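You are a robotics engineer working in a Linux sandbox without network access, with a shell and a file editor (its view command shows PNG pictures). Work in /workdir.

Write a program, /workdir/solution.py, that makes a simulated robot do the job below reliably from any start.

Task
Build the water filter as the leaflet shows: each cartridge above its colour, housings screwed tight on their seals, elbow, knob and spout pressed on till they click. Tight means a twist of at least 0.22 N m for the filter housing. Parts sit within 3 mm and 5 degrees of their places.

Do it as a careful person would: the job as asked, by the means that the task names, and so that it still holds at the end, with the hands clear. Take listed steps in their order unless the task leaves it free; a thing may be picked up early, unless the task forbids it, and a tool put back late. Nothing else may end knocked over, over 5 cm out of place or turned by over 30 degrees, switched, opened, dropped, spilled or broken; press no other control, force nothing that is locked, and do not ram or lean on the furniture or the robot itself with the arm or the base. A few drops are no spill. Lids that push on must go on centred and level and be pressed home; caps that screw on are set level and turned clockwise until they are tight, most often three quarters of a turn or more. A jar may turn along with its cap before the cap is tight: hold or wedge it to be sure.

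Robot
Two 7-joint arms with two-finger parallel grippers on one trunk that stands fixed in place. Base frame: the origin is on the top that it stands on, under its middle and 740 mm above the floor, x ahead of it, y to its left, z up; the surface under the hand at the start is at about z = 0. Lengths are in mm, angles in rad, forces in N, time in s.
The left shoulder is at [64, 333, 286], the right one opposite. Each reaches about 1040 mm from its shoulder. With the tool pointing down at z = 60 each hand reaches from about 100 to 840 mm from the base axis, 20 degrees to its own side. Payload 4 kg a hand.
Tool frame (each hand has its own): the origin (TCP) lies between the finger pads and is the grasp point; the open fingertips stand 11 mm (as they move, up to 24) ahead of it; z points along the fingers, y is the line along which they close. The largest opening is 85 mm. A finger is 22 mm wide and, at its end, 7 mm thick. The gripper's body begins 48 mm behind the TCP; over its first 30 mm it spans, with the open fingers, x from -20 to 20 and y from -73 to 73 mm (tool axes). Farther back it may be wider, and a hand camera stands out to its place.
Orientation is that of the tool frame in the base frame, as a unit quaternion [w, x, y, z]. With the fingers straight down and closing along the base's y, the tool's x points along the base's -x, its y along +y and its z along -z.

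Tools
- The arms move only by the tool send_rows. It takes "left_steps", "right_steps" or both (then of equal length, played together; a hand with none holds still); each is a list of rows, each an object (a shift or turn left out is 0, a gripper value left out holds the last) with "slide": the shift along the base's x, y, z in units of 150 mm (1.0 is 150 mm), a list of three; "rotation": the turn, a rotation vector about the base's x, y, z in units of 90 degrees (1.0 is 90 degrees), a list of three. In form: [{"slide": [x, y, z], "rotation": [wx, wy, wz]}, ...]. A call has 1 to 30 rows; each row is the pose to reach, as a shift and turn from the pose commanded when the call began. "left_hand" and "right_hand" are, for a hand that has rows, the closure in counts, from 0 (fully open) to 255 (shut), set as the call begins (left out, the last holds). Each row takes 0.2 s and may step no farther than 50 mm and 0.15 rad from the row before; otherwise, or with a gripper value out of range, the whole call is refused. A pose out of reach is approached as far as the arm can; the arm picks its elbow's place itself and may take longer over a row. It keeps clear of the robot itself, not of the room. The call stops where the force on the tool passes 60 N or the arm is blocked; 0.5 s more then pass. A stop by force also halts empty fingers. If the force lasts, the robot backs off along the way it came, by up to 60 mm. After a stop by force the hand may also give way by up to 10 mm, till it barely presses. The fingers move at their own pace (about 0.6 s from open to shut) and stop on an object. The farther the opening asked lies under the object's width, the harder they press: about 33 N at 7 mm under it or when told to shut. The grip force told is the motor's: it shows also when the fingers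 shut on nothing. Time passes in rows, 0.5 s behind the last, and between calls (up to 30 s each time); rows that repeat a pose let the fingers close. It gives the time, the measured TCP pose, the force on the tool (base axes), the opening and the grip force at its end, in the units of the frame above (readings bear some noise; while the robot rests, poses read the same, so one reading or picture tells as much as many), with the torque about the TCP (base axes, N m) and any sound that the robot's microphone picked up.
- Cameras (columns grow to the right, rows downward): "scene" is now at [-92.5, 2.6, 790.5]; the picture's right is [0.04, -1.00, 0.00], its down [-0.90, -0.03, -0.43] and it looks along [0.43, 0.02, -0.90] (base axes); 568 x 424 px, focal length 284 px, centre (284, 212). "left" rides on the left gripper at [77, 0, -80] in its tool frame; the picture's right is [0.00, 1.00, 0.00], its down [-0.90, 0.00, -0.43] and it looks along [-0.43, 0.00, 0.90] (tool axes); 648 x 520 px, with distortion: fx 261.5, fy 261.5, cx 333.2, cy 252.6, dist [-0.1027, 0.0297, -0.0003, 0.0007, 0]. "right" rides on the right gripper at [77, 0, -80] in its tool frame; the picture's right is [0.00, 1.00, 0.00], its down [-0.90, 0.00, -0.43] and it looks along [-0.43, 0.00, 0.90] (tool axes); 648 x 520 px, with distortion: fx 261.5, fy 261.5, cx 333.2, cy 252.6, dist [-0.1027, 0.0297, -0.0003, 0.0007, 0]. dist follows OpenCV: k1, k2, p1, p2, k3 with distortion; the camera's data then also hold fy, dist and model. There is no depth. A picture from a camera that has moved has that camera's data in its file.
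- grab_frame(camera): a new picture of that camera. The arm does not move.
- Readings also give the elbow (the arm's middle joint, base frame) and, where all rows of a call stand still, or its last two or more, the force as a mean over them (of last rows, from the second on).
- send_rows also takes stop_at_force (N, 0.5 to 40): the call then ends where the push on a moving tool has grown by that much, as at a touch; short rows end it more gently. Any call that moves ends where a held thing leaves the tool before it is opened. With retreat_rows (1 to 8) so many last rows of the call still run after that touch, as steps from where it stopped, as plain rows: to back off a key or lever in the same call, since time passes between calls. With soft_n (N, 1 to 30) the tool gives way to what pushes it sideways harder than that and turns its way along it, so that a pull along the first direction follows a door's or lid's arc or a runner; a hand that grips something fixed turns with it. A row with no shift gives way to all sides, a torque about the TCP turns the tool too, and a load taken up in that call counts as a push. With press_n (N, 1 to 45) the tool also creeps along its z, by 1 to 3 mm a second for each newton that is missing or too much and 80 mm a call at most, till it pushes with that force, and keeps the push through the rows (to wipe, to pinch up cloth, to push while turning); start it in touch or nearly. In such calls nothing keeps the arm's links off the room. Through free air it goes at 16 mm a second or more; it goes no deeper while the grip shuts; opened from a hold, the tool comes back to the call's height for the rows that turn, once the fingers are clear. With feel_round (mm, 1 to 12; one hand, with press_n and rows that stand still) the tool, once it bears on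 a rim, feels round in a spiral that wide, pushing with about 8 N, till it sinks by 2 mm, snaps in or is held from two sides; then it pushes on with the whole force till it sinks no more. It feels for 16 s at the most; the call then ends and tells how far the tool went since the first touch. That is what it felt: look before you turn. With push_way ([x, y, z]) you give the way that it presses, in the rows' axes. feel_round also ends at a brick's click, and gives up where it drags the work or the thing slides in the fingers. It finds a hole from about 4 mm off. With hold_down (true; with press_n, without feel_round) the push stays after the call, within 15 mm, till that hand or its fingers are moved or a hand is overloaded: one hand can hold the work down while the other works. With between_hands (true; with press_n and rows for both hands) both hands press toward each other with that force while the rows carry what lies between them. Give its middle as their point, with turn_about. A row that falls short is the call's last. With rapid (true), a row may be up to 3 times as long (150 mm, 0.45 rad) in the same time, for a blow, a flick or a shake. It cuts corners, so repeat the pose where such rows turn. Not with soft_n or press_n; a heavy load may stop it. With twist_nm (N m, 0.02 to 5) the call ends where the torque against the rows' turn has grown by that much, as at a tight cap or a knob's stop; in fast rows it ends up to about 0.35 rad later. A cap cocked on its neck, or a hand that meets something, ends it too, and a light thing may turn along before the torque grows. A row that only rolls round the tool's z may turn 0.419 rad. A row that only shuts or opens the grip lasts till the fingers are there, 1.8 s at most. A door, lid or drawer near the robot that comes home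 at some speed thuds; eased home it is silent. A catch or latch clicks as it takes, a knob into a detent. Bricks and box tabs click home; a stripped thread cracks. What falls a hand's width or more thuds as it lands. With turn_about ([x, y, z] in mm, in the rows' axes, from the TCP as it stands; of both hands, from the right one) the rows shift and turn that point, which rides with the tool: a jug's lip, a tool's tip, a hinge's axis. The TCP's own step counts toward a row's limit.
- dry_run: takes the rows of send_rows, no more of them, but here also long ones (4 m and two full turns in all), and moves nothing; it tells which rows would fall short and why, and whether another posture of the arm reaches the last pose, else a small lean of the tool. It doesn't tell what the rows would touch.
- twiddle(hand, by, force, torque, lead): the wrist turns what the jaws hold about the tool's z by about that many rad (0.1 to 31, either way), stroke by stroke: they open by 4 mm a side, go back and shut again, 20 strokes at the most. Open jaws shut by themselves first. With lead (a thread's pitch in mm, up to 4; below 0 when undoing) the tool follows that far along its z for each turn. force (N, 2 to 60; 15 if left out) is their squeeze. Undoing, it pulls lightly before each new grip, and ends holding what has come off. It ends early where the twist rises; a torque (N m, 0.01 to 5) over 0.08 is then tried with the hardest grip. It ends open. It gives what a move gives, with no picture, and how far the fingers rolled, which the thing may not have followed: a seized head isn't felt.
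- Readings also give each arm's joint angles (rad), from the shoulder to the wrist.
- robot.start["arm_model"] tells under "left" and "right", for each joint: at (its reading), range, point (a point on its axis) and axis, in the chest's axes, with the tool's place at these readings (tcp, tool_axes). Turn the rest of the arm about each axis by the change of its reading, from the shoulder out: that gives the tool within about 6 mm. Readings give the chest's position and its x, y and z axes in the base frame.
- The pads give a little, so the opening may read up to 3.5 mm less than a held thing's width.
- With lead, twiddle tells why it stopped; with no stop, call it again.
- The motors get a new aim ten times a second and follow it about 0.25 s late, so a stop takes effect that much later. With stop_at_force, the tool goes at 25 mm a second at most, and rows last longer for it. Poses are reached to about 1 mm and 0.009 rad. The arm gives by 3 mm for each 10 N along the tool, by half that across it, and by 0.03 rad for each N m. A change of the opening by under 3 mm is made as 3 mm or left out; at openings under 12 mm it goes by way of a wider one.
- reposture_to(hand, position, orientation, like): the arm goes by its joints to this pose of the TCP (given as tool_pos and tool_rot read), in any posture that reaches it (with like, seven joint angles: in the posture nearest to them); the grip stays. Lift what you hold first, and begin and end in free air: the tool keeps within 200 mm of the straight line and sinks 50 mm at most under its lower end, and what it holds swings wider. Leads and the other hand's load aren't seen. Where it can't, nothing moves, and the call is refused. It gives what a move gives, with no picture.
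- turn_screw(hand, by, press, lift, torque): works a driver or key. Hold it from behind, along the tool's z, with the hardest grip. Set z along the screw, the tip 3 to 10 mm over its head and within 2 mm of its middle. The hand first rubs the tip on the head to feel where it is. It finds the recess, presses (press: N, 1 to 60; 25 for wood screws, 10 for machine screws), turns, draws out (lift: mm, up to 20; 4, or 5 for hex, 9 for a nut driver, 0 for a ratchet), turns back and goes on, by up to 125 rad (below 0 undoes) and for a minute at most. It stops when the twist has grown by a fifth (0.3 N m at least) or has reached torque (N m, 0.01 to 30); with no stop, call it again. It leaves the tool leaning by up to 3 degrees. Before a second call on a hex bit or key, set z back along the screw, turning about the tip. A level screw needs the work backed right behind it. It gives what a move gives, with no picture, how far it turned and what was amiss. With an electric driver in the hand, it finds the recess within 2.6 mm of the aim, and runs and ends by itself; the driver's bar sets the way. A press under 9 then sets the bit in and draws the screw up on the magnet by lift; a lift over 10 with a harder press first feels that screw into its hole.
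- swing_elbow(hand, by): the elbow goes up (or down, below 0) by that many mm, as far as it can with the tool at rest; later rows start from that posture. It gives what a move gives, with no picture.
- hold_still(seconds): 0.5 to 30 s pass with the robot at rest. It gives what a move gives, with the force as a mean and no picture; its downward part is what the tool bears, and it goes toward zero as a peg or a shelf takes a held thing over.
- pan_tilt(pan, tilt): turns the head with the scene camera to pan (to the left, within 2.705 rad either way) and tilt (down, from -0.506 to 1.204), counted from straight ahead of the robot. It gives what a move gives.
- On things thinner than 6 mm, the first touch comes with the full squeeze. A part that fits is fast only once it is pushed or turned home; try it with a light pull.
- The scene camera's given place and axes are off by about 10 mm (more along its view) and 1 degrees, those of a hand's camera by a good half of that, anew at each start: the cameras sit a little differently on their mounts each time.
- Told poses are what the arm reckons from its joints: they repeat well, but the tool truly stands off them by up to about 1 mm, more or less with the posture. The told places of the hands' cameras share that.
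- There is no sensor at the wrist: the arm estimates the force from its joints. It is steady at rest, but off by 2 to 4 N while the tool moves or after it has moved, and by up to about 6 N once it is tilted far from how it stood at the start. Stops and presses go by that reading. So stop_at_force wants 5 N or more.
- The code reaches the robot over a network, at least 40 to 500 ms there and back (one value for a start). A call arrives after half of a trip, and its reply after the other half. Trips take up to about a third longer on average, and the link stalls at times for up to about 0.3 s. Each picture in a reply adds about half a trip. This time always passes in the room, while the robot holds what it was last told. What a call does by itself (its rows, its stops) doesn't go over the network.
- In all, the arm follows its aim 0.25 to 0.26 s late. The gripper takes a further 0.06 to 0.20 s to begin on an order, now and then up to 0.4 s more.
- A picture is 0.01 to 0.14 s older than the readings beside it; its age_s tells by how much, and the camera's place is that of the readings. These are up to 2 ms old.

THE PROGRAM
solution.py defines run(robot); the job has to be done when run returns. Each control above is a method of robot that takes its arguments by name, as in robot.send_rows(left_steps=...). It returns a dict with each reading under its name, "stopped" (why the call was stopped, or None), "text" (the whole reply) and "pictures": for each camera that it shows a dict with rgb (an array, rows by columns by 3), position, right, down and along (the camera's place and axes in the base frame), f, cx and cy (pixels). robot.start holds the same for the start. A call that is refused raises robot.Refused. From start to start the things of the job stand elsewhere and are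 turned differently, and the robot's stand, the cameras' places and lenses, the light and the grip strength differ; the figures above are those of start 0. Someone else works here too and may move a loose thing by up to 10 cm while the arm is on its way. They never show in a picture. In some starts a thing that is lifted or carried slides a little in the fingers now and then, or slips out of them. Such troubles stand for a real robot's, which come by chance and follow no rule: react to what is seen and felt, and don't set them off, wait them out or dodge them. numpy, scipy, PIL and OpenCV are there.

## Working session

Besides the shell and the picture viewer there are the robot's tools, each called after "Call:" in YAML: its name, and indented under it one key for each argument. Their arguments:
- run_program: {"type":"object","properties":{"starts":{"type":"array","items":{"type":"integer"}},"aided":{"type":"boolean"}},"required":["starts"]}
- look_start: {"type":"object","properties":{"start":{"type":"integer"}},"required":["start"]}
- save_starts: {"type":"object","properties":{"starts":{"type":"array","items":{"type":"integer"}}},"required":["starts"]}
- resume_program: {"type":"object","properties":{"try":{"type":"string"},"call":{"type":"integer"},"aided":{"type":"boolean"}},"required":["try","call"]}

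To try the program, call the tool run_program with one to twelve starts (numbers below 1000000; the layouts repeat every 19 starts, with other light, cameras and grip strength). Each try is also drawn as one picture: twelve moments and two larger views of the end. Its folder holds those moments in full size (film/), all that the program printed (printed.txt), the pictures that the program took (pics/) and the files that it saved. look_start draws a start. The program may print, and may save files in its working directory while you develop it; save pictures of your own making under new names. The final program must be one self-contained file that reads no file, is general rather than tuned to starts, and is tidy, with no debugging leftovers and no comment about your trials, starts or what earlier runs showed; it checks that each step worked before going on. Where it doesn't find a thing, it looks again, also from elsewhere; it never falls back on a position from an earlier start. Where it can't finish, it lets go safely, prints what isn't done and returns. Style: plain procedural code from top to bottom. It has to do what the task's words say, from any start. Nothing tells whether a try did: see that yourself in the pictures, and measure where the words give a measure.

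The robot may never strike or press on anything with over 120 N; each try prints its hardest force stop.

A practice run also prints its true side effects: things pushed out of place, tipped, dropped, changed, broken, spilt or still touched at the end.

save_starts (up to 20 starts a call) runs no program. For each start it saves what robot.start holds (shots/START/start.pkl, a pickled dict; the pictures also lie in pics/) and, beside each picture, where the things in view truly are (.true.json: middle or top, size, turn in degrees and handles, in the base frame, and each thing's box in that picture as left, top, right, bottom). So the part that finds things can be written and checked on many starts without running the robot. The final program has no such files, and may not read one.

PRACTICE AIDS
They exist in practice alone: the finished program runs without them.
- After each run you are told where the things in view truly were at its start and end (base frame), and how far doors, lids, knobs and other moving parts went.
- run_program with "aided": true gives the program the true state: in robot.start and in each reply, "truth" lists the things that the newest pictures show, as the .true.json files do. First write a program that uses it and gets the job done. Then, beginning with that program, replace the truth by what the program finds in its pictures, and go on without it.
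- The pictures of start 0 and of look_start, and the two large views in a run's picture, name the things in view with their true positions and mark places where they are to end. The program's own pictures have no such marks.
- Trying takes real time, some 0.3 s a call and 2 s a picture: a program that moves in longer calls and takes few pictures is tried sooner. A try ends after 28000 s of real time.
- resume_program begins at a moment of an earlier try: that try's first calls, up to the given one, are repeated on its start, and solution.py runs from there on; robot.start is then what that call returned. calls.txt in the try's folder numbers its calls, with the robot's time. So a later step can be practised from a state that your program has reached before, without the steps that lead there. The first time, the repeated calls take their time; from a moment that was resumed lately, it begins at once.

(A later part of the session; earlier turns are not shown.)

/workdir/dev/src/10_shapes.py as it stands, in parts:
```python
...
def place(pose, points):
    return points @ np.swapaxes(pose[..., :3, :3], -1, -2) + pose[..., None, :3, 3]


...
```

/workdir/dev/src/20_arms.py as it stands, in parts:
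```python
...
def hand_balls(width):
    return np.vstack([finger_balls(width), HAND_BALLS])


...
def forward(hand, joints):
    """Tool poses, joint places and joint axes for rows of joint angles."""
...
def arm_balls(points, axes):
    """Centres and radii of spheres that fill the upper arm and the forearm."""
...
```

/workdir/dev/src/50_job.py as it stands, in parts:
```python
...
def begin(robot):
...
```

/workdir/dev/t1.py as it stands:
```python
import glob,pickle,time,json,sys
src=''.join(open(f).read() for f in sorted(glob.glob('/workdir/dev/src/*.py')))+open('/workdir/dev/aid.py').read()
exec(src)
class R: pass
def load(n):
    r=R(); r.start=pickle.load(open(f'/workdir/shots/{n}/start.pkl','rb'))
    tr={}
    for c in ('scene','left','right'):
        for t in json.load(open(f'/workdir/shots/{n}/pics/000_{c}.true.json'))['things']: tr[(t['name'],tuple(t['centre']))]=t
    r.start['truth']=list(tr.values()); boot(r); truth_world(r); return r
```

```bash
cd /workdir/dev; cat src/40_plan.py dbg.py t3.py
```

```text
# ---------------------------------------------------------------- choosing grips

ROUND = ("seal", "cartridge", "housing", "knob")
RISE = {"seal": 35, "cartridge": 40, "housing": 105, "knob": 35, "elbow": 35, "spout": 35}  # start of the way down
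STEEPEST = {"seal": 0, "cartridge": 55, "housing": 0, "knob": 45, "elbow": 45, "spout": 75}  # tilt of the last grip
# Ways to take a part: the frame of the pinch, the width there, how far the pinch lies behind the fingertips, how far
# a slanting hand is set aside, the fingers' tilts from the frame's z, the hand's turns round that axis, and a cost.
ALL_ROUND, FINELY, ACROSS, ASKEW = range(0, 360, 30), range(0, 360, 15), (90, 270), (75, 90, 105, 255, 270, 285)
TAKES = {
    "seal": [(shift(0, 20, 2.5) @ turn("x", -lean) @ shift(y=2.5), 5, 2.2, 0, (0,), ALL_ROUND, lean / 3) for lean in (0, 10)],
    "cartridge": [(shift(z=68), 33, 14, 0, (0, 20), ALL_ROUND, 0), (shift(z=60), 33, 12, 0, (40, 55, 70, 90), FINELY, 0),
                  (shift(z=40), 33, 12, 0, (90, 110, 130), FINELY, 1)],
    "housing": [(shift(z=76), 49, 13, 0, (0,), ALL_ROUND, 0), (shift(z=62), 49, 13, 0, (35, 45, 60, 75), FINELY, 0),
                (shift(z=48), 49, 13, 0, (90, 105, 120, 135), FINELY, 0)],
    "knob": [(shift(z=14), 26, 8, 0, (0, 20), ALL_ROUND, 0), (shift(z=13), 26, 7, 3, (32, 45, 60), ALL_ROUND, 0.5),
             (shift(z=12), 26, 8, 3, (90, 115, 135), ALL_ROUND, 1)],
    "elbow": [(shift(8.75, 0, 32.5), 34.5, 12, 0, (0, 15), ACROSS, 0), (shift(z=30), 17, 10, 0, (0,), (0, 180), 0.5),
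              (shift(8.75, 0, 32.5), 34.5, 8, 8.5, (30, 45, 65, 90, 115, 135), ACROSS, 0.3),
              (shift(z=20.6) @ turn("y", 90), 41.3, 8, 6, (50, 70, 90, 110, 130), ACROSS, 1.5)],
    "spout": [(shift(z=28), 22, 9, 5.5, (45, 60, 75, 90, 105, 120, 135), ASKEW, 0),
              (shift(z=30), 22, 8, 0, (50, 70), (0, 30, 60, 120, 150, 210, 240, 300, 330), 1),
              *[(shift(x, 0, z), 7, 7, 4, (70, 90, 110), ASKEW, 8 + x / 20) for x, z in ((0, 58), (0, 85), (51.6, 95))]],
}


def back(tools, distance):
    return tools @ shift(z=-distance)


def lowest(tools, balls):
    return (place(tools, balls[:, :3])[..., 2] - balls[:, 3]).min(-1)


@cache
def grips_of(kind):
    """For each way to take a part, its grips. Those of one family differ only by a turn round the part's axis."""
    lists = []
    for frame, width, bite, aside, tilts, turns, cost in TAKES[kind]:
        grips, bulk = [], hand_balls(width + 9)
        bulk = bulk[bulk[:, 2] < -15]
        for tilt, flip, a in product(tilts, (0, 180), turns):
            pinch = turn("z", a) @ frame if kind in ROUND else frame @ turn("z", a)
            tool = pinch @ turn("y", 180 - tilt) @ shift(aside * np.cos(np.radians(tilt)), 0, bite - tip_reach(width)) @ turn("z", flip)
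            centres = np.array([place(back(tool, distance), bulk[:, :3]) for distance in (0, 15, 30)])
            gap = min((depth_field(piece, np.eye(4), centres) - bulk[:, 3]).min() for piece in SHAPES[kind])
            if gap > 1 and (tilt or not flip or kind == "seal"):
                grips.append(SimpleNamespace(tool=tool, width=width, bite=bite, tilt=tilt, cost=cost + tilt / 45,
                                             family=(len(lists), tilt, flip, a * (kind not in ROUND))))
        lists.append(grips)
    return lists


def grip_gap(hand, thing, tools, width, opening, floor=1):
    """The least gap round the hand as it comes to these poses, or leaves them, with that opening."""
    if thing.kind == "seal":
        tools = shift(z=2) @ tools
    wide = hand_balls(opening)
    gap = np.where((lowest(tools, np.vstack([wide, finger_balls(width)])) > floor) & (tools[:, 2, 2] < 0.1), FAR, -1.0)
    for distance in (0, 20, 45):
        alive = np.flatnonzero(gap > 0)
        if len(alive):
            centres = place(back(tools[alive], distance), wide[:, :3])
            gap[alive] = np.minimum.reduce([gap[alive], room_gap(centres, wide[:, 3], thing, table=False),
                                            trunk_gap(centres, wide[:, 3], BESIDE[hand])])
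    return gap


def picks_of(thing, pose, steepest=180, lean=0.55):
    """The ways, cheapest first, in which a hand can take a part that rests at this pose."""
    picks = {}
    for grips, hand in product(grips_of(thing.kind), HANDS):
        grips = [grip for grip in grips if grip.tilt <= steepest and (pose[2] @ grip.tool[:, 2]) < 0.1
                 and abs(pose[2] @ grip.tool[:, 1]) < (lean if abs(pose[2, 2]) < 0.7 else 0.2)]
        if not grips:
            continue
        tools, width = pose @ np.array([grip.tool for grip in grips]), grips[0].width
        floor = lowest(tools, np.vstack([finger_balls(width + 15), finger_balls(width)]))
        shy = np.clip((1.3 - floor) / np.maximum(-tools[:, 2, 2], 0.1), 0, max(grips[0].bite - 4, 0))  # of the table
        tools[:, :3, 3] -= shy[:, None] * tools[:, :3, 2]
        costs, openings = np.full(len(grips), np.inf), np.zeros(len(grips))
        for spare, extra in ((13, 0),) if thing.kind == "seal" else ((24, 0), (15, 0.5), (9, 1.5)):
            gap = grip_gap(hand, thing, tools, width, width + spare)
            cost = np.where(gap > 1.5, extra + 0.3 * np.maximum(10 - gap, 0), np.inf)
            openings[cost < costs] = width + spare
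            costs = np.minimum(costs, cost)
        costs += [grip.cost for grip in grips] + 4 * np.abs(tools[:, 2, 1]) + 0.1 * shy
        clear = np.flatnonzero(np.isfinite(costs))
        for cost, index, joints in rank_ways(hand, [[back(t, 50), t, shift(z=50) @ t] for t in tools[clear]], costs[clear]):
            k = clear[index]
            picks.setdefault((hand, grips[k].family), SimpleNamespace(
                hand=hand, grip=grips[k], hold=back(grips[k].tool, shy[k]), opening=openings[k], joints=joints, cost=cost))
    return sorted(picks.values(), key=lambda pick: pick.cost)


def choose_put(hand, thing, in_hand, width, targets, costs):
    """The best of these target poses for a part that the hand holds in this way."""
    tools = np.array(targets) @ inverse(in_hand)
    gap = grip_gap(hand, thing, tools, width, width + 9, -1)
    clear = np.flatnonzero(gap > 1.5)
    ways = [[shift(z=RISE[thing.kind]) @ t, t, back(t, 50)] for t in tools[clear]]
    for cost, index, joints in rank_ways(hand, ways, (costs + 0.3 * np.maximum(10 - gap, 0))[clear]):
        return SimpleNamespace(target=targets[clear[index]], joints=joints, cost=cost)
    return None


def choose_move(thing, picks, targets, costs):
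    """The cheapest way for one hand to take a part with one of these picks to one of the targets."""
    best = None
    for pick in picks:
        if best and pick.cost + min(costs) + 1 > best.cost:
            break
        put = choose_put(pick.hand, thing, inverse(pick.hold), pick.grip.width, targets, costs)
        if put and (not best or pick.cost + put.cost < best.cost):
            best = SimpleNamespace(pick=pick, targets=targets, costs=costs, cost=pick.cost + put.cost, last=False)
    return best


def turned_round(pose, step=30):
    return [pose @ turn("z", a) for a in range(0, 360, step)]


def free_spots(thing, count=3):
    """Places on the table, apart from each other, with room all round and in easy reach."""
    x, y = (v.ravel() for v in np.meshgrid(np.arange(130, 520, 15.0), S.base.pose[1, 3] + np.arange(-400, 360, 15.0)))
    room = np.full(len(x), np.inf)
    for z in (5, 40, 110):
        centres = np.c_[x, y, np.full(len(x), z)][:, None]
        gaps = [np.minimum(room_gap(centres, r, thing, table=False), trunk_gap(centres, r + 40)) for r in (0, FAR)]
        room = np.minimum(room, np.where(gaps[0] < FAR, gaps[0], FAR + gaps[1]))
    reach = np.array([np.hypot(x - 60, y - side) for side in (330, -330)])
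    score = (room - 0.15 * np.maximum(reach - 620, 0).sum(0) - 0.2 * np.maximum(330 - reach, 0).sum(0)
             - 0.02 * np.linalg.norm(np.c_[x, y] - S.base.pose[:2, 3], axis=1))
    score[room < 45] = -np.inf
    spots = []
    while len(spots) < count and np.isfinite(score.max()):
        best = np.argmax(score)
        spots.append(shift(x[best], y[best]))
        score[np.hypot(x - x[best], y - y[best]) < 110] = -np.inf
    return spots


def rests(thing, pose):
    """Where a part can be left between two grips: upright places, then ones where it lies on the same side as at
    this pose. Each is a list of like poses."""
    spots = free_spots(thing)
    if thing.kind in ROUND:
        upright = [turned_round(spot) for spot in spots]
    else:
        taken = [other.pose[:3, 3] for other in S.things if other.pose is not None and other is not thing]
        stands = [S.board.pose @ shift(0, y, STAND_TOP - STEM_LENGTH) for y in STANDS]
        upright = [[turned] for stand in stands for turned in turned_round(stand, 45)
                   if all(np.linalg.norm(stand[:3, 3] - point) > 15 for point in taken)]
    if thing.kind == "seal":
        return upright, []
    flat = [turned @ lying(thing.kind, 1 if pose[2, 1] * lying(thing.kind)[2, 1] > -0.5 else -1)
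            for spot in spots for turned in turned_round(spot, 45)]
    return upright, [turned_round(rest, 180 if thing.kind in ROUND else 360) for rest in flat]


def resting_places(thing, pose):
    """All poses at which a part may be left for a while, and their costs."""
    upright, flat = rests(thing, pose)
    groups = (upright, 0 if thing.kind in ROUND else 8), (flat, 4)
    places = [(rest, cost) for group, cost in groups for poses in group for rest in poses]
    return [rest for rest, _ in places], np.array([cost for _, cost in places], float)


def plan_clearing(thing):
    """A move that takes a part from where it is to a free place, or None."""
    targets, costs = resting_places(thing, thing.pose)
    return choose_move(thing, picks_of(thing, thing.pose), targets, costs) if targets else None


def gets_walled_in(thing):
    """Whether a part lies so near the base that it could not be gripped once the housings stand."""
    if (np.abs(place(inverse(S.base.pose), middle_of(thing.kind, thing.pose)[None])[0, :2]) > (160, 210)).any():
        return False
    furniture = S.furniture
    S.furniture = furniture + [turned([(27.2, DECK), (27.2, 131)], S.base.pose @ shift(y=y)) for y in NECKS]
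    picks, S.furniture = picks_of(thing, thing.pose), furniture
    return len(picks) < 2


def plan_next_move(thing, goals):
    """The first move on the cheapest way to one of the goals, by way of up to three resting places; or None."""
    picks = picks_of(thing, thing.pose)
    targets, costs, steepest = goals, np.zeros(len(goals)), STEEPEST[thing.kind]
    best = choose_move(thing, [pick for pick in picks if pick.grip.tilt <= steepest], targets, costs)
    if best:
        best.last = True
    upright, flat = rests(thing, thing.pose)
    for level, places in enumerate((upright + flat * (thing.kind == "spout"), flat, upright + flat), 1):
        if not picks or best and best.cost < picks[0].cost + 8 * level:
            break
        onward = []
        for poses in sorted(places, key=lambda poses: S.dice.random())[:24]:
            move = len(onward) < 6 and choose_move(thing, picks_of(thing, poses[0], steepest, 0.2)[:8], targets, costs)
            if move:
                onward.append((poses, move.cost + 5))
        if onward:
            targets = [pose for poses, _ in onward for pose in poses]
            costs, steepest = np.array([cost for poses, cost in onward for _ in poses]), 90
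            move = choose_move(thing, picks, targets, costs)
            best = move if move and (not best or move.cost < best.cost) else best
    return best



# ---- dev instrumentation (never in the final build)
import pickle, time
np.set_printoptions(precision=2,suppress=True,linewidth=200)
DBG=SimpleNamespace(f=None,truth={},log=[],t0=time.time(),n=0,pic=0,notes=[])
TRUE_NAME={'housing':'filter housing','seal':'housing seal','white cartridge':'sediment cartridge','black cartridge':'carbon cartridge','orange cartridge':'mineral cartridge','knob':'valve knob','elbow':'inlet elbow','spout':'swivel spout'}
def note(text,thing=None,pose=None,share=0):
    if DBG.f is None: DBG.f=open('dbg.txt','w')
    s=f"{DBG.n:4d} p{DBG.pic:03d} {S.read.get('clock',0):6.1f} {text}"
    if thing is not None:
        DBG.notes.append(dict(n=DBG.n,pic=DBG.pic,text=text,name=thing.name,kind=thing.kind,pose=pose,share=share,world=[(t.kind,t.name,t.pose) for t in S.things],held={h:(t.kind,t.name,t.in_hand,t.width) for h,t in S.held.items() if t}))
        s+=f' {thing.name}'
        if pose is not None:
            m=(pose@shift(*{'elbow':(8.75,0,21),'spout':(22.5,0,65),'base':(0,0,25),'board':(0,0,12),'housing':(0,0,46),'cartridge':(0,0,40),'knob':(0,0,11.5),'seal':(0,0,2.5)}[thing.kind]))[:3,3]
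            s+=f" {share:.2f} at {m[0]:.1f},{m[1]:.1f},{m[2]:.1f} tilt {angle_between(pose[:3,2],UP):.1f} yaw {heading(pose[:3,0]):.1f}"
            c=DBG.truth.get(TRUE_NAME.get(thing.name,thing.name))
            if c:
                t=min(c,key=lambda t:np.linalg.norm(m-t['centre'])); d=m-t['centre']
                s+=f" | err {d[0]:.1f},{d[1]:.1f},{d[2]:.1f} true tilt {t['tilt']} yaw {t['yaw']}"
    DBG.f.write(s+'\n'); DBG.f.flush()
def note_call(name,a,r):
    h=a.get('hand') or ('left' if 'left_steps' in a else 'right')
    opts={k:v for k,v in a.items() if k in('press_n','feel_round','stop_at_force','by','left_hand','right_hand')}
    if r.get('stopped') or r.get('heard') or 'press_n' in a or name=='twiddle' or a.get(h+'_hand')==255:
        note(f"  {name} {h} {opts} p {r[h+'_tool_pos']} F {r[h+'_contact_force']} w {r[h+'_grip_width']} {r.get('heard') or ''} {str(r.get('stopped') or '')[:110]} {r.get('fingers rolled','')}")
class Rec:
    def __init__(s,robot):
        s._r=robot; s.start=robot.start; s.Refused=robot.Refused; DBG.log.append(dict(name='start',args={},out=robot.start)); s.see(robot.start,True)
    def see(s,r,keep):
        new={}
        for t in r.get('truth') or []: new.setdefault(t['name'],[]).append(t)
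        for k,v in new.items(): DBG.truth[k]=v+[u for u in DBG.truth.get(k,[]) if len(v)<3 and k in('filter housing','housing seal') and all(np.linalg.norm(np.subtract(u['centre'],w['centre']))>5 for w in v)][:3-len(v)]
    def __getattr__(s,n):
        f=getattr(s._r,n)
        def g(**k):
            DBG.n+=1
            try: r=f(**k)
            except s.Refused as e:
                DBG.log.append(dict(name=n,args=k,out=None,err=str(e))); note('  REFUSED '+str(e)[:150]); raise
            if n=='grab_frame': DBG.pic=DBG.n; s.see(r,False)
            o=dict(r)
            if o.get('pictures'): o['pictures']={c:{**p,'rgb':cv2.imencode('.png',p['rgb'])[1]} for c,p in o['pictures'].items()}
            DBG.log.append(dict(name=n,args=k,out=o)); return r
        return g
_run=run
def run(robot):
    try: _run(Rec(robot))
    finally:
        pickle.dump(DBG.log,open('log.pkl','wb')); pickle.dump(dict(notes=DBG.notes,mounts=S.mounts,wall=getattr(S,'wall',0),heights=getattr(S,'dev_heights',None),base_place=getattr(S,'base_place',None)),open('notes.pkl','wb')); print('real',round(time.time()-DBG.t0),'cpu',round(time.process_time()))
# viewer for runs made with dev/dbg.py
exec(open('/workdir/dev/t2.py').read())
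import re,os
def note(*a): pass
def note_call(*a): pass
class Run:
    def __init__(s,name):
        s.dir=glob.glob(f'/workdir/runs/{name}')[0]; s.L=pickle.load(open(s.dir+'/log.pkl','rb')); r=R(); r.start=s.L[0]['out']
        if 'arm_model' not in r.start: r.start['arm_model']=pickle.load(open('/workdir/shots/0/start.pkl','rb'))['arm_model']
        begin(r); S.wall=500; S.furniture=[]
        if os.path.exists(s.dir+'/notes.pkl'):
            d=pickle.load(open(s.dir+'/notes.pkl','rb')); s.notes=d['notes']; S.mounts=d['mounts']; S.wall=d['wall']; S.base_place=d['base_place']; s.heights=d['heights']
        else:
            l=[l for l in open(s.dir+'/dbg.txt') if ' mounts ' in l][0]; S.mounts=eval(l[l.index('{'):l.index('}')+1],{'array':np.array})
        s.pics=[i for i,l in enumerate(s.L) if l['name']=='grab_frame']
        for i in s.pics[:16]: s.view(i)
    def state(s,n):
        for l in s.L[:n+1]:
            if l['out']: S.read.update({k:v for k,v in l['out'].items() if k!='pictures'})
    def view(s,n):
        s.state(n); (c,p),=s.L[n]['out']['pictures'].items(); v=make_view(c,{**p,'rgb':cv2.imdecode(p['rgb'],1)}); v.truth=s.L[n]['out'].get('truth'); return v
    def world(s,nt):
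        S.things=[Thing(kind=k,name=n,pose=p,paints=THINGS[i][2]) for i,(k,n,p) in enumerate(nt['world'])]; S.base,S.board=S.things[:2]; S.held=dict.fromkeys(HANDS)
        for h,(k,n,ih,w) in nt['held'].items():
            t=[t for t in S.things if t.name==n and t.pose is None][0]; t.in_hand=ih; t.width=w; S.held[h]=t
    def clutter(s):
        cell=6.; field=ndimage.distance_transform_edt((np.arange(75)+.5)*cell>s.heights[...,None],cell)-cell/2
        S.clutter=SimpleNamespace(origin=np.r_[EVERYWHERE[0],cell/2],cell=cell,field=field.astype(np.float32))
    def show(s,pic,pat='',scale=2,pad=30,crop=True):
        nts=[nt for nt in s.notes if nt['pic']==pic and re.search(pat,nt['text']+' '+nt['name']) and nt['pose'] is not None]
        if nts: s.world(nts[-1])
        v=s.view(pic); T=[]
        for nt in nts:
            c=[t for t in S.things if t.name==nt['name']]; t=min(c,key=lambda t:-1 if t.pose is None else np.linalg.norm(t.pose[:3,3]-nt['pose'][:3,3])); T.append((t,nt['pose']))
        im=cv2.resize(v.rgb,None,fx=scale,fy=scale,interpolation=cv2.INTER_CUBIC); al=[]
        for t,p in T:
            e=edges_of(v,t,p,2)
            if e:
                al.append(e.spots)
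                for u,o,w in zip(e.spots,e.offsets,e.weights): cv2.circle(im,tuple(int(round(x)) for x in (u+.5)*scale-.5),1,(255,0,0) if w>.5 and abs(o)<1.2 else (255,255,0),-1)
        if crop and al:
            al=np.vstack(al); a=np.maximum((al.min(0)-pad)*scale,0).astype(int); b=((al.max(0)+pad)*scale).astype(int); im=im[a[1]:b[1],a[0]:b[0]]
        return im
```

```bash
cd /workdir; ls runs | tail -15; ls runs/028_start7; cat runs/028_start7/calls.txt runs/028_start7/printed.txt; cat runs/028_start7/dbg.txt; cat > dev/b1.py <<'E'
exec(open('/workdir/dev/t2.py').read())
def note(*a): pass
def note_call(*a): pass
L=pickle.load(open('/workdir/runs/028_start7/log.pkl','rb'))
for l in L:
    o=l['out']; print(l['name'],l['args'])
    if o: print('   ',{k:o[k] for k in o if k.startswith('left') or k in('stopped','clock')}); print(o['text'][:900] if l['name']!='start' else '')
E
python dev/b1.py
```

```text
026_start28
027_start29
027_start3
027_start30
027_start31
027_start32
027_start33
027_start34
027_start35
027_start36
027_start37
028_start0
028_start1
028_start16
028_start7
calls.txt
dbg.txt
film
film.png
log.pkl
notes.pkl
pics
printed.txt
solution.py
1 1.6 s reposture_to
2 3.3 s reposture_to
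Nothing is built: stopped (left hand): the force on the tool passed its limit at 60 N (the readings are from after the stop); the commanded pose is now the measured one
real 2 cpu 1
   2 p000    3.3   reposture_to left {} p [523.1, 409.8, 470.4] F [-0.9, -0.6, -0.6] w 85.1  stopped (left hand): the force on the tool passed its limit at 60 N (the readings are from after the stop); th 
start {}
    {'stopped': None, 'clock': 0.0, 'left_tool_pos': [465.8, 418.9, 271.6], 'left_tool_rot': [-0.001, 0.0, 1.0, -0.001], 'left_contact_force': [0.0, 0.0, 0.0], 'left_torque': [0.0, 0.0, 0.0], 'left_grip_width': 85.1, 'left_grip_force': 0.2, 'left_joint angles': [0.351, 0.342, 0.782, 1.649, -0.253, 1.255, -2.66], 'left_elbow': [198.8, 287.0, 681.0]}

reposture_to {'hand': 'left', 'position': [466.6793120020999, 418.5250453791273, 341.92019201977433], 'orientation': [0.0002284215352985391, 0.0001595801695854643, 0.9999996845748234, -0.0007437795543365829], 'like': [0.3623518276125534, 0.2949739010153392, 0.8009627917843364, 1.4740925979344144, -0.21321351282363699, 1.4617620427789035, -2.7012163320354796]}
    {'stopped': None, 'clock': 1.6, 'left_tool_pos': [466.4, 418.7, 342.3], 'left_tool_rot': [0.0, 0.0, 1.0, -0.001], 'left_contact_force': [0.0, -1.1, -0.9], 'left_torque': [0.26, -0.03, -0.08], 'left_grip_width': 85.1, 'left_grip_force': 0.1, 'left_joint angles': [0.36, 0.295, 0.798, 1.473, -0.213, 1.463, -2.702], 'left_elbow': [180.9, 292.1, 687.0]}
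clock: 1.6
left_tool_pos: [466.4, 418.7, 342.3]
left_tool_rot: [0.0, 0.0, 1.0, -0.001]
left_contact_force: [0.0, -1.1, -0.9]
left_torque: [0.26, -0.03, -0.08]
left_grip_width: 85.1
left_grip_force: 0.1
left_joint angles: [0.36, 0.295, 0.798, 1.473, -0.213, 1.463, -2.702]
left_elbow: [180.9, 292.1, 687.0]
right_tool_pos: [374.7, -32.8, 321.3]
right_tool_rot: [0.0, 0.0, 1.0, 0.0]
right_contact_force: [0.0, 0.0, 0.0]
right_torque: [0.0, 0.0, 0.0]
right_grip_width: 85.1
right_grip_force: 0.0
right_joint angles: [0.695, 0.302, -0.082, 1.452, 0.024, 1.389, 2.363]
right_elbow: [159.1, -254.0, 688.1]
chest position: [0.1, 0.0, 285.7]
chest axes: [[1.0, 0.0, 0.0], [0.0, 1.0, 0.0], [0.0, 0.0, 1.0]]
head pan, tilt: [0.298, 1.107]
reposture_to {'hand': 'left', 'position': [537.5937356891463, 277.7598481153591, 905.5284844177268], 'orientation': [0.6315409002490928, 0.1627607244483854, 0.7495338821657043, -0.1134195634589126], 'like': [0.351, 0.04, 0.782, 0.6, -0.8530000000000001, 1.3, -2.66]}
    {'stopped': 'stopped (left hand): the force on the tool passed its limit at 60 N (the readings are from after the stop); the commanded pose is now the measured one', 'clock': 3.3, 'left_tool_pos': [523.1, 409.8, 470.4], 'left_tool_rot': [0.186, 0.007, 0.981, -0.059], 'left_contact_force': [-0.9, -0.6, -0.6], 'left_torque': [0.09, -0.15, 0.28], 'left_grip_width': 85.1, 'left_grip_force': 0.1, 'left_joint angles': [0.304, 0.159, 0.789, 1.278, -0.387, 1.466, -2.679], 'left_elbow': [130.0, 315.9, 701.2]}
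clock: 3.3
left_tool_pos: [523.1, 409.8, 470.4]
left_tool_rot: [0.186, 0.007, 0.981, -0.059]
left_contact_force: [-0.9, -0.6, -0.6]
left_torque: [0.09, -0.15, 0.28]
left_grip_width: 85.1
left_grip_force: 0.1
left_joint angles: [0.304, 0.159, 0.789, 1.278, -0.387, 1.466, -2.679]
left_elbow: [130.0, 315.9, 701.2]
right_tool_pos: [374.5, -32.5, 321.4]
right_tool_rot: [0.0, 0.0, 1.0, 0.0]
right_contact_force: [0.1, -0.4, -0.6]
right_torque: [0.04, -0.03, -0.04]
right_grip_width: 85.1
right_grip_force: 0.1
right_joint angles: [0.695, 0.302, -0.082, 1.452, 0.024, 1.389, 2.363]
right_elbow: [159.1, -254.0, 688.1]
the left forearm leant on something, up to 30 N
chest position: [0.1, 0.0, 285.7]
chest axes: [[1.0, 0.0001, 0.0001], [-0.0001, 1.0, 0.0002], [-0.0001, -0.0002, 1.0]]
head pan, tilt: [0.298, 1.107]
stops so far: 1, the hardest at 60 N
stopped (left hand): the force on the tool passed i
```

```bash
cd /workdir; ls runs/028_start7/film runs/028_start7/pics; cat > dev/b1.py <<'E'
exec(open('/workdir/dev/t2.py').read())
def note(*a): pass
def note_call(*a): pass
L=pickle.load(open('/workdir/runs/028_start7/log.pkl','rb'))
r=R(); r.start=L[0]['out']; begin(r)
print(L[2]['out']['text'][-700:])
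a=np.array(L[1]['out']['left_joint angles']); b=np.array(L[2]['args']['like'])
for k in np.linspace(0,1,11):
    q=a+(b-a)*k; t,p,ax=forward('left',q); c,rad=arm_balls(p,ax); hb=hand_balls(85); hc=place(t[0],hb[:,:3])
    print(round(k,1),q.round(2),t[0,:3,3].round(),'wrist',p[0,5].round(),'arm y',(c[0,:,1]+rad).max().round(),'hand y',(hc[:,1]+hb[:,3]).max().round())
q=np.array(L[2]['out']['left_joint angles']);t,p,ax=forward('left',q);c,rad=arm_balls(p,ax);print(t[0,:3,3],p[0],np.c_[c[0],rad])
for t in L[0]['out']['truth']: print(t['name'],t['centre'],t['size'])
E
python dev/b1.py; python - <<'E'
from PIL import Image
import glob
f=sorted(glob.glob('/workdir/runs/028_start7/film/*'))
print(f)
E
```

```text
runs/028_start7/film:
00_0s.png
01_0s.png
02_0s.png
03_0s.png
04_0s.png
05_0s.png
06_3s.png
07_3s.png
08_3s.png
09_3s.png
10_3s.png
11_3s.png

runs/028_start7/pics:
000_left.json
000_left.png
000_right.json
000_right.png
000_scene.json
000_scene.png
315.9, 701.2]
right_tool_pos: [374.5, -32.5, 321.4]
right_tool_rot: [0.0, 0.0, 1.0, 0.0]
right_contact_force: [0.1, -0.4, -0.6]
right_torque: [0.04, -0.03, -0.04]
right_grip_width: 85.1
right_grip_force: 0.1
right_joint angles: [0.695, 0.302, -0.082, 1.452, 0.024, 1.389, 2.363]
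right_elbow: [159.1, -254.0, 688.1]
the left forearm leant on something, up to 30 N
chest position: [0.1, 0.0, 285.7]
chest axes: [[1.0, 0.0001, 0.0001], [-0.0001, 1.0, 0.0002], [-0.0001, -0.0002, 1.0]]
head pan, tilt: [0.298, 1.107]
stops so far: 1, the hardest at 60 N
stopped (left hand): the force on the tool passed its limit at 60 N (the readings are from after the stop); the commanded pose is now the measured one
0.0 [ 0.36  0.3   0.8   1.47 -0.21  1.46 -2.7 ] [467. 418. 342.] wrist [467. 419. 652.] arm y 479.0 hand y 494.0
0.1 [ 0.36  0.27  0.8   1.39 -0.28  1.45 -2.7 ] [505. 409. 381.] wrist [461. 418. 687.] arm y 478.0 hand y 486.0
0.2 [ 0.36  0.24  0.79  1.3  -0.34  1.43 -2.69] [539. 398. 426.] wrist [452. 417. 723.] arm y 477.0 hand y 476.0
0.3 [ 0.36  0.22  0.79  1.21 -0.4   1.41 -2.69] [567. 387. 477.] wrist [439. 415. 758.] arm y 475.0 hand y 466.0
0.4 [ 0.36  0.19  0.79  1.12 -0.47  1.4  -2.69] [588. 374. 533.] wrist [423. 413. 792.] arm y 473.0 hand y 454.0
0.5 [ 0.36  0.17  0.79  1.04 -0.53  1.38 -2.68] [601. 360. 593.] wrist [403. 410. 825.] arm y 471.0 hand y 443.0
0.6 [ 0.35  0.14  0.79  0.95 -0.6   1.37 -2.68] [606. 345. 655.] wrist [380. 408. 857.] arm y 468.0 hand y 439.0
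0.7 [ 0.35  0.12  0.79  0.86 -0.66  1.35 -2.67] [602. 329. 719.] wrist [353. 405. 886.] arm y 465.0 hand y 433.0
0.8 [ 0.35  0.09  0.79  0.77 -0.73  1.33 -2.67] [589. 313. 782.] wrist [323. 401. 914.] arm y 461.0 hand y 428.0
0.9 [ 0.35  0.07  0.78  0.69 -0.79  1.32 -2.66] [568. 296. 845.] wrist [291. 398. 938.] arm y 457.0 hand y 422.0
1.0 [ 0.35  0.04  0.78  0.6  -0.85  1.3  -2.66] [538. 278. 906.] wrist [256. 394. 960.] arm y 453.0 hand y 416.0
[523.11 409.69 469.96] [[ 60.1  330.   157.4 ]
 [ 61.67 335.08 285.7 ]
 [ 95.38 331.2  493.44]
 [130.06 315.6  700.46]
 [316.93 400.75 736.9 ]
 [410.51 446.68 755.87]
 [471.46 426.54 601.15]] [[ 82.18 329.23 410.13  54.  ]
 [ 95.86 325.34 493.08  54.  ]
 [109.54 321.44 576.03  54.  ]
 [121.85 317.94 650.69  54.  ]
 [142.87 290.9  697.32  52.  ]
 [117.24 340.3  703.61  52.  ]
 [214.19 354.92 717.08  50.  ]
 [270.28 381.14 728.16  46.  ]
 [326.37 407.35 739.24  44.  ]
 [376.86 430.95 749.22  44.  ]
 [418.17 428.98 761.16  42.  ]
 [402.85 464.38 750.57  42.  ]]
housing seal [259.0, 87.0, 19.0] [53.0, 53.0, 5.0]
sediment cartridge [440.0, -222.0, 40.0] [33.0, 33.0, 80.0]
housing seal [251.0, 3.0, 19.0] [53.0, 53.0, 5.0]
carbon cartridge [75.0, -200.0, 40.0] [33.0, 33.0, 80.0]
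housing seal [244.0, -82.0, 19.0] [53.0, 53.0, 5.0]
mineral cartridge [451.0, -15.0, 40.0] [33.0, 33.0, 80.0]
filter housing [399.0, 299.0, 26.0] [54.0, 54.0, 92.0]
filter housing [377.0, 418.0, 26.0] [54.0, 54.0, 92.0]
filter housing [197.0, 302.0, 26.0] [54.0, 54.0, 92.0]
inlet elbow [248.0, 192.0, 9.0] [18.0, 35.0, 42.0]
valve knob [319.0, -246.0, 12.0] [27.0, 27.0, 23.0]
swivel spout [160.0, 70.0, 9.0] [23.0, 68.0, 130.0]
filter base [365.0, 60.0, 25.0] [330.0, 90.0, 50.0]
seal board [251.0, 3.0, 12.0] [340.0, 68.0, 24.0]
filter leaflet [609.0, 60.0, 133.0] [420.0, 193.0, 265.0]
tap cover [400.0, -335.0, 19.0] [48.0, 48.0, 38.0]
['/workdir/runs/028_start7/film/00_0s.png', '/workdir/runs/028_start7/film/01_0s.png', '/workdir/runs/028_start7/film/02_0s.png', '/workdir/runs/028_start7/film/03_0s.png', '/workdir/runs/028_start7/film/04_0s.png', '/workdir/runs/028_start7/film/05_0s.png', '/workdir/runs/028_start7/film/06_3s.png', '/workdir/runs/028_start7/film/07_3s.png', '/workdir/runs/028_start7/film/08_3s.png', '/workdir/runs/028_start7/film/09_3s.png', '/workdir/runs/028_start7/film/10_3s.png', '/workdir/runs/028_start7/film/11_3s.png']
```

```bash
cd /workdir; cat > dev/b2.py <<'E'
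exec(open('/workdir/dev/t2.py').read())
def note(*a): pass
def note_call(*a): pass
import glob
D=[]
for f in sorted(glob.glob('/workdir/runs/02[5678]*/log.pkl')):
    L=pickle.load(open(f,'rb')); prev=L[0]['out']
    for i,l in enumerate(L):
        if l['name']=='reposture_to' and l['out']:
            h=l['args']['hand']; q=np.array(l['out'][h+'_joint angles']); like=np.array(l['args']['like']); d=np.abs(q-like).max(); D.append(d)
            if d>0.06: print(f[14:26],i,h,round(d,2),'from',np.array(prev[h+'_joint angles']).round(2),'like',like.round(2),'got',q.round(2),l['out']['stopped'] and 'STOP')
        if l['name']=='reposture_to' and not l['out']: print(f[14:26],i,'refused',l['err'][:100],np.round(l['args']['like'],2))
        if l['out']: prev={**prev,**{k:v for k,v in l['out'].items() if 'joint' in k}}
print(len(D),np.percentile(D,[50,90,99,100]))
E
python dev/b2.py | tail -60
```

```text
028_start1/l 249 left 0.19 from [-0.05  0.26 -0.05  1.9   0.02  0.97  2.61] like [ 0.85  0.03  0.    1.84 -0.    1.27  2.28] got [ 0.67  0.03 -0.18  1.84  0.    1.27  2.27] None
028_start1/l 266 left 0.16 from [ 0.04  0.12 -0.68  1.27  0.58  1.2   1.13] like [ 0.14  0.04 -0.3   0.6   0.95  1.3   1.04] got [ 0.01  0.05 -0.47  0.58  0.98  1.32  1.04] None
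028_start1/l 295 right 0.08 from [ 1.03  0.21  0.03  1.27 -1.58 -0.87  0.62] like [ 0.63  0.04 -0.06  0.6  -1.88 -1.3   0.31] got [ 0.7   0.04  0.01  0.6  -1.89 -1.3   0.32] None
028_start1/l 325 left 0.07 from [ 0.47  0.3  -0.68  1.78  0.22  1.13  1.02] like [ 0.2   0.17 -0.66  1.19  0.56  1.21  0.98] got [ 0.25  0.17 -0.59  1.19  0.54  1.21  1.  ] None
028_start1/l 326 left 0.18 from [ 0.25  0.17 -0.59  1.19  0.54  1.21  1.  ] like [-0.08  0.04 -0.64  0.6   0.9   1.3   0.94] got [ 0.08  0.03 -0.46  0.61  0.88  1.29  0.94] None
028_start1/l 327 right 0.06 from [ 0.7   0.04  0.01  0.6  -1.89 -1.3   0.32] like [ 1.58 -0.11 -0.49  0.85 -1.18 -1.7  -0.21] got [ 1.52 -0.11 -0.53  0.85 -1.2  -1.69 -0.21] None
028_start1/l 343 right 0.07 from [2.47 1.04 0.78 1.63 0.31 0.7  0.94] like [ 2.73  0.24  0.39  2.24  0.08 -0.1   1.57] got [ 2.78  0.24  0.45  2.24  0.13 -0.1   1.51] None
028_start1/l 345 refused it found no way there; nothing moved [ 1.62 -1.33 -0.68  2.43 -1.72  0.49  1.39]
028_start1/l 347 refused it found no way there; nothing moved [ 1.62 -1.33 -0.68  2.43 -1.72  0.49  1.39]
028_start1/l 349 refused it found no way there; nothing moved [ 1.62 -1.33 -0.68  2.43 -1.72  0.49  1.39]
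028_start1/l 350 right 0.2 from [ 1.8  -1.03 -0.69  2.32 -1.57  0.65  1.52] like [ 1.71 -1.18 -0.68  2.38 -1.65  0.57  1.46] got [ 1.83 -1.07 -0.77  2.38 -1.7   0.37  1.52] None
028_start1/l 351 refused it found no way there; nothing moved [ 1.62 -1.33 -0.68  2.43 -1.72  0.49  1.39]
028_start1/l 354 refused it found no way there; nothing moved [ 1.53 -0.62  0.3   1.72 -1.81 -0.06  1.5 ]
028_start1/l 356 refused it found no way there; nothing moved [ 1.53 -0.62  0.3   1.72 -1.81 -0.06  1.5 ]
028_start1/l 357 right 0.12 from [ 1.52 -0.71  0.02  1.59 -1.7   0.22  1.15] like [ 1.53 -0.66  0.16  1.65 -1.76  0.08  1.33] got [ 1.44 -0.65  0.16  1.65 -1.68  0.15  1.21] None
028_start1/l 358 right 0.07 from [ 1.44 -0.65  0.16  1.65 -1.68  0.15  1.21] like [ 1.53 -0.62  0.3   1.72 -1.81 -0.06  1.5 ] got [ 1.55 -0.62  0.3   1.72 -1.75 -0.08  1.44] None
028_start1/l 359 refused it found no way there; nothing moved [ 0.93  0.68 -0.57  1.84 -1.41 -0.65  1.17]
028_start1/l 400 right 0.09 from [ 0.22  0.18 -0.78  1.93 -2.99 -1.08 -1.24] like [-0.04  0.11 -0.76  1.27 -2.63 -1.19 -1.31] got [ 0.03  0.1  -0.67  1.27 -2.65 -1.18 -1.29] None
028_start1/l 401 right 0.16 from [ 0.03  0.1  -0.67  1.27 -2.65 -1.18 -1.29] like [-0.3   0.04 -0.74  0.6  -2.26 -1.3  -1.37] got [-0.18  0.02 -0.58  0.62 -2.3  -1.28 -1.37] None
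028_start1/l 515 left 0.08 from [-0.19  0.11 -1.08  1.38  0.65  1.12  0.44] like [-0.08  0.04 -1.    0.6   1.1   1.3   0.28] got [-0.    0.04 -0.93  0.59  1.09  1.3   0.3 ] None
028_start16/ 4 right 0.08 from [0.83 0.22 0.03 1.05 0.59 1.27 2.34] like [0.81 0.04 0.   0.6  1.2  1.3  2.33] got [0.88 0.04 0.08 0.6  1.19 1.3  2.33] None
028_start16/ 9 right 0.06 from [0.88 0.04 0.08 0.6  1.19 1.3  2.33] like [1.04 0.13 0.04 1.1  0.6  1.31 2.14] got [ 0.99  0.13 -0.02  1.1   0.61  1.31  2.13] None
028_start16/ 26 right 0.18 from [1.22 0.94 0.33 0.4  0.03 1.65 2.1 ] like [1.22 0.04 0.93 0.6  0.63 1.3  2.1 ] got [1.06 0.04 0.75 0.6  0.66 1.31 2.1 ] None
028_start16/ 40 left 0.12 from [-0.26  0.57  0.09  1.15  0.03  1.66 -2.4 ] like [-0.73  0.13 -0.51  1.74  1.52  0.48 -1.45] got [-0.62  0.12 -0.39  1.74  1.51  0.47 -1.45] None
028_start16/ 41 left 0.09 from [-0.62  0.12 -0.39  1.74  1.51  0.47 -1.45] like [-1.07  0.42 -0.43  1.93  2.02 -0.24 -1.16] got [-1.    0.4  -0.34  1.93  1.95 -0.27 -1.1 ] None
028_start16/ 42 left 0.07 from [-1.    0.4  -0.34  1.93  1.95 -0.27 -1.1 ] like [-1.52  0.72 -0.47  2.12  2.54 -0.94 -0.87] got [-1.47  0.7  -0.39  2.12  2.5  -0.97 -0.82] None
028_start16/ 46 left 0.19 from [-1.43  0.55  0.04  2.17  2.61 -1.05 -0.28] like [-1.82 -0.06 -0.92  2.25  2.52 -0.95 -0.24] got [-1.63 -0.05 -0.75  2.26  2.53 -0.94 -0.26] None
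028_start16/ 91 left 0.06 from [-2.39 -0.71 -1.98  1.97  2.54 -1.07 -0.38] like [-2.31 -0.61 -1.87  1.86  2.68 -1.23 -0.46] got [-2.29 -0.64 -1.81  1.87  2.63 -1.26 -0.42] None
028_start16/ 92 left 0.1 from [-2.29 -0.64 -1.81  1.87  2.63 -1.26 -0.42] like [-2.57 -0.34 -1.89  1.23  2.29 -1.28 -0.4 ] got [-2.54 -0.38 -1.79  1.23  2.22 -1.32 -0.36] None
028_start16/ 93 left 0.19 from [-2.54 -0.38 -1.79  1.23  2.22 -1.32 -0.36] like [-2.85 -0.04 -1.98  0.6   1.94 -1.3  -0.38] got [-2.74 -0.06 -1.78  0.59  1.88 -1.33 -0.38] None
028_start16/ 114 right 0.11 from [1.12 0.46 0.31 0.84 0.31 1.19 1.5 ] like [1.14 0.04 0.65 0.6  0.58 1.3  1.51] got [1.04 0.04 0.54 0.59 0.59 1.31 1.51] None
028_start16/ 115 left 0.09 from [-2.74 -0.06 -1.78  0.59  1.87 -1.33 -0.38] like [-2.49 -0.3  -1.76  1.16  2.23 -1.34 -0.4 ] got [-2.46 -0.33 -1.67  1.18  2.17 -1.36 -0.37] None
028_start16/ 139 left 0.06 from [-1.63 -0.04 -0.99  0.61  2.57 -1.3   0.18] like [-1.75 -0.18 -0.82  0.94  1.88 -0.54 -0.33] got [-1.69 -0.17 -0.79  0.95  1.92 -0.52 -0.34] None
028_start16/ 149 left 0.17 from [-1.26 -0.11  0.06  1.96  0.    1.3   1.31] like [-0.21 -0.03  0.    1.91  0.07  1.6   0.2 ] got [-0.38 -0.03 -0.16  1.91  0.07  1.6   0.21] None
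028_start16/ 157 left 0.09 from [ 0.38  0.28  0.02  1.69 -0.    1.18 -2.45] like [ 0.16 -0.02  0.    2.05  0.    1.12 -2.25] got [ 0.25 -0.03  0.09  2.05  0.    1.12 -2.26] None
028_start16/ 181 left 0.14 from [-0.81 -0.31 -0.    2.09  0.    1.35 -2.34] like [-1.2   0.1   0.    1.75 -0.    1.3  -1.94] got [-1.07  0.09  0.14  1.75 -0.01  1.29 -1.92] None
028_start16/ 193 left 0.09 from [ 0.38  0.28  0.02  1.69 -0.01  1.18 -2.45] like [ 0.16 -0.02  0.    2.05  0.    1.12 -2.25] got [ 0.24 -0.03  0.09  2.05  0.    1.12 -2.25] None
028_start16/ 195 left 0.08 from [ 0.24 -0.03  0.09  2.05  0.    1.12 -2.25] like [ 0.9   0.06  0.    1.95 -0.    1.12 -1.94] got [ 0.82  0.06 -0.08  1.96  0.01  1.12 -1.96] None
028_start16/ 199 right 0.08 from [0.58 0.04 0.04 0.59 0.92 1.3  2.02] like [0.91 0.1  0.02 1.14 0.46 1.31 1.97] got [ 0.84  0.1  -0.06  1.14  0.48  1.31  1.96] None
028_start16/ 200 right 0.1 from [ 0.84  0.1  -0.06  1.14  0.48  1.31  1.96] like [ 1.23  0.15  0.    1.68 -0.    1.31  1.92] got [ 1.14  0.16 -0.1   1.68  0.02  1.31  1.9 ] None
028_start16/ 213 right 0.08 from [1.14 0.83 0.01 0.61 0.31 1.54 2.02] like [0.54 0.04 0.01 0.6  0.91 1.3  2.02] got [0.61 0.04 0.09 0.61 0.9  1.3  2.02] None
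028_start16/ 217 left 0.15 from [-0.81 -0.32  0.    2.1   0.    1.35 -2.33] like [-1.2   0.09  0.    1.76 -0.    1.3  -1.94] got [-1.07  0.09  0.15  1.76 -0.01  1.29 -1.92] None
028_start16/ 229 left 0.1 from [ 0.39  0.28  0.04  1.69 -0.01  1.18 -2.44] like [ 0.16 -0.02  0.    2.05  0.    1.12 -2.25] got [ 0.26 -0.03  0.1   2.05  0.    1.12 -2.25] None
028_start16/ 240 right 0.08 from [1.61 0.37 0.03 1.42 0.19 1.06 2.53] like [ 1.44  0.05  0.3   1.42 -0.08  1.31  2.53] got [ 1.36  0.05  0.22  1.41 -0.08  1.31  2.52] None
028_start16/ 250 right 0.19 from [1.24 0.89 0.36 0.52 0.02 1.58 2.11] like [1.24 0.04 0.96 0.6  0.62 1.3  2.11] got [1.07 0.04 0.77 0.59 0.64 1.31 2.1 ] None
028_start16/ 268 left 0.12 from [ 0.21 -0.03  0.06  2.05 -0.    1.12 -2.24] like [ 0.9   0.06  0.    1.95 -0.    1.12 -1.94] got [ 0.79  0.07 -0.12  1.95  0.01  1.12 -1.96] None
028_start16/ 273 right 0.07 from [1.23 0.02 0.42 1.23 0.32 1.29 1.96] like [1.33 0.   0.   1.85 0.   1.29 1.81] got [ 1.4  -0.    0.07  1.85  0.    1.29  1.81] None
028_start16/ 277 right 0.06 from [ 1.42  0.51 -0.01  1.16  0.    1.46  1.71] like [1.42 0.2  0.12 1.29 0.22 1.14 0.38] got [1.47 0.2  0.18 1.29 0.2  1.14 0.39] None
028_start16/ 278 right 0.07 from [1.47 0.2  0.18 1.29 0.2  1.14 0.39] like [ 1.72  0.55  0.57  1.17 -0.29  1.5  -1.2 ] got [ 1.69  0.54  0.51  1.17 -0.25  1.49 -1.23] None
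028_start16/ 290 left 0.06 from [-0.84 -0.52 -0.    2.19 -0.    1.47 -2.31] like [-1.31 -0.07  0.    1.92  0.    1.29 -1.83] got [-1.25 -0.06  0.07  1.92  0.    1.3  -1.83] None
028_start16/ 292 left 0.13 from [-1.25 -0.06  0.07  1.92  0.    1.3  -1.83] like [-1.28 -0.06  0.    1.91  0.    1.29  1.28] got [-1.14 -0.06  0.13  1.91  0.01  1.3   1.26] None
028_start16/ 302 left 0.1 from [ 0.39  0.27  0.04  1.69 -0.01  1.17 -2.44] like [ 0.16 -0.02  0.    2.05  0.    1.12 -2.25] got [ 0.26 -0.03  0.1   2.05  0.    1.12 -2.25] None
028_start16/ 304 left 0.06 from [ 0.26 -0.03  0.1   2.05  0.    1.12 -2.25] like [ 0.9   0.06  0.    1.95 -0.    1.12 -1.94] got [ 0.84  0.07 -0.06  1.95  0.01  1.12 -1.96] None
028_start16/ 309 right 0.1 from [0.9  0.05 0.01 1.2  0.45 1.29 1.93] like [ 1.28  0.06  0.    1.79 -0.    1.29  1.86] got [ 1.18  0.06 -0.1   1.78  0.    1.29  1.85] None
028_start16/ 313 right 0.07 from [ 1.4   0.48 -0.01  1.23  0.    1.44  1.21] like [ 1.13  0.09 -0.13  1.34 -0.12  1.41  0.68] got [ 1.19  0.08 -0.07  1.35 -0.13  1.4   0.69] None
028_start16/ 318 right 0.06 from [ 1.25  0.07 -0.    1.78 -0.    1.29 -1.25] like [ 0.58  0.65  0.    0.92 -0.    1.57  2.56] got [ 0.56  0.66 -0.06  0.91  0.04  1.58  2.53] None
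028_start16/ 326 left 0.09 from [-0.82 -0.44 -0.    2.16 -0.    1.42 -2.32] like [-1.26 -0.    0.    1.86  0.    1.29 -1.88] got [-1.17 -0.    0.09  1.86  0.    1.29 -1.87] None
028_start16/ 328 left 0.15 from [-1.17 -0.    0.09  1.86  0.    1.29 -1.87] like [-1.23  0.    0.    1.85  0.    1.29  1.23] got [-1.08 -0.    0.16  1.86  0.    1.29  1.23] None
028_start7/l 2 left 0.68 from [ 0.36  0.3   0.8   1.47 -0.21  1.46 -2.7 ] like [ 0.35  0.04  0.78  0.6  -0.85  1.3  -2.66] got [ 0.3   0.16  0.79  1.28 -0.39  1.47 -2.68] STOP
1262 [0.03 0.09 0.2  1.14]
```

```bash
cd /workdir; sed -i 's/if d>0.06/if d>0.22/; s/02\[5678\]\*/0*/' dev/b2.py; python dev/b2.py 2>&1 | cut -c1-230 | tail -40; cat runs/026_start26/calls.txt | head -5; python - <<'E'
import pickle,numpy as np
L=pickle.load(open('/workdir/runs/026_start26/log.pkl','rb'))
for l in L[:5]: print(l['name'],np.round(l['args'].get('like',0),2),l['out']['left_joint angles'],l['out']['left_tool_pos'])
E
```

```text
Traceback (most recent call last):
  File "/workdir/dev/b2.py", line 7, in <module>
    L=pickle.load(open(f,'rb')); prev=L[0]['out']
                                      ~~~~^^^^^^^
KeyError: 'out'
1 3.7 s reposture_to
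2 6.8 s reposture_to
3 8.2 s pan_tilt
4 8.3 s grab_frame
5 9.9 s pan_tilt
start 0 [0.356, 0.412, 0.808, 1.497, -0.302, 1.36, -2.67] [500.5, 411.0, 292.4]
reposture_to [ 0.36  0.04  0.81  0.6  -0.9   1.3  -2.67] [0.291, 0.033, 0.71, 0.609, -0.869, 1.283, -2.676] [534.3, 273.7, 911.2]
reposture_to [0.61 0.04 0.43 0.6  0.65 1.3  2.36] [0.293, 0.031, 0.71, 0.613, -0.867, 1.281, -2.676] [534.2, 273.9, 911.2]
pan_tilt 0 [0.293, 0.031, 0.71, 0.613, -0.867, 1.281, -2.676] [534.2, 273.9, 911.2]Traceback (most recent call last):
  File "<stdin>", line 3, in <module>
KeyError: 'left_joint angles'
```

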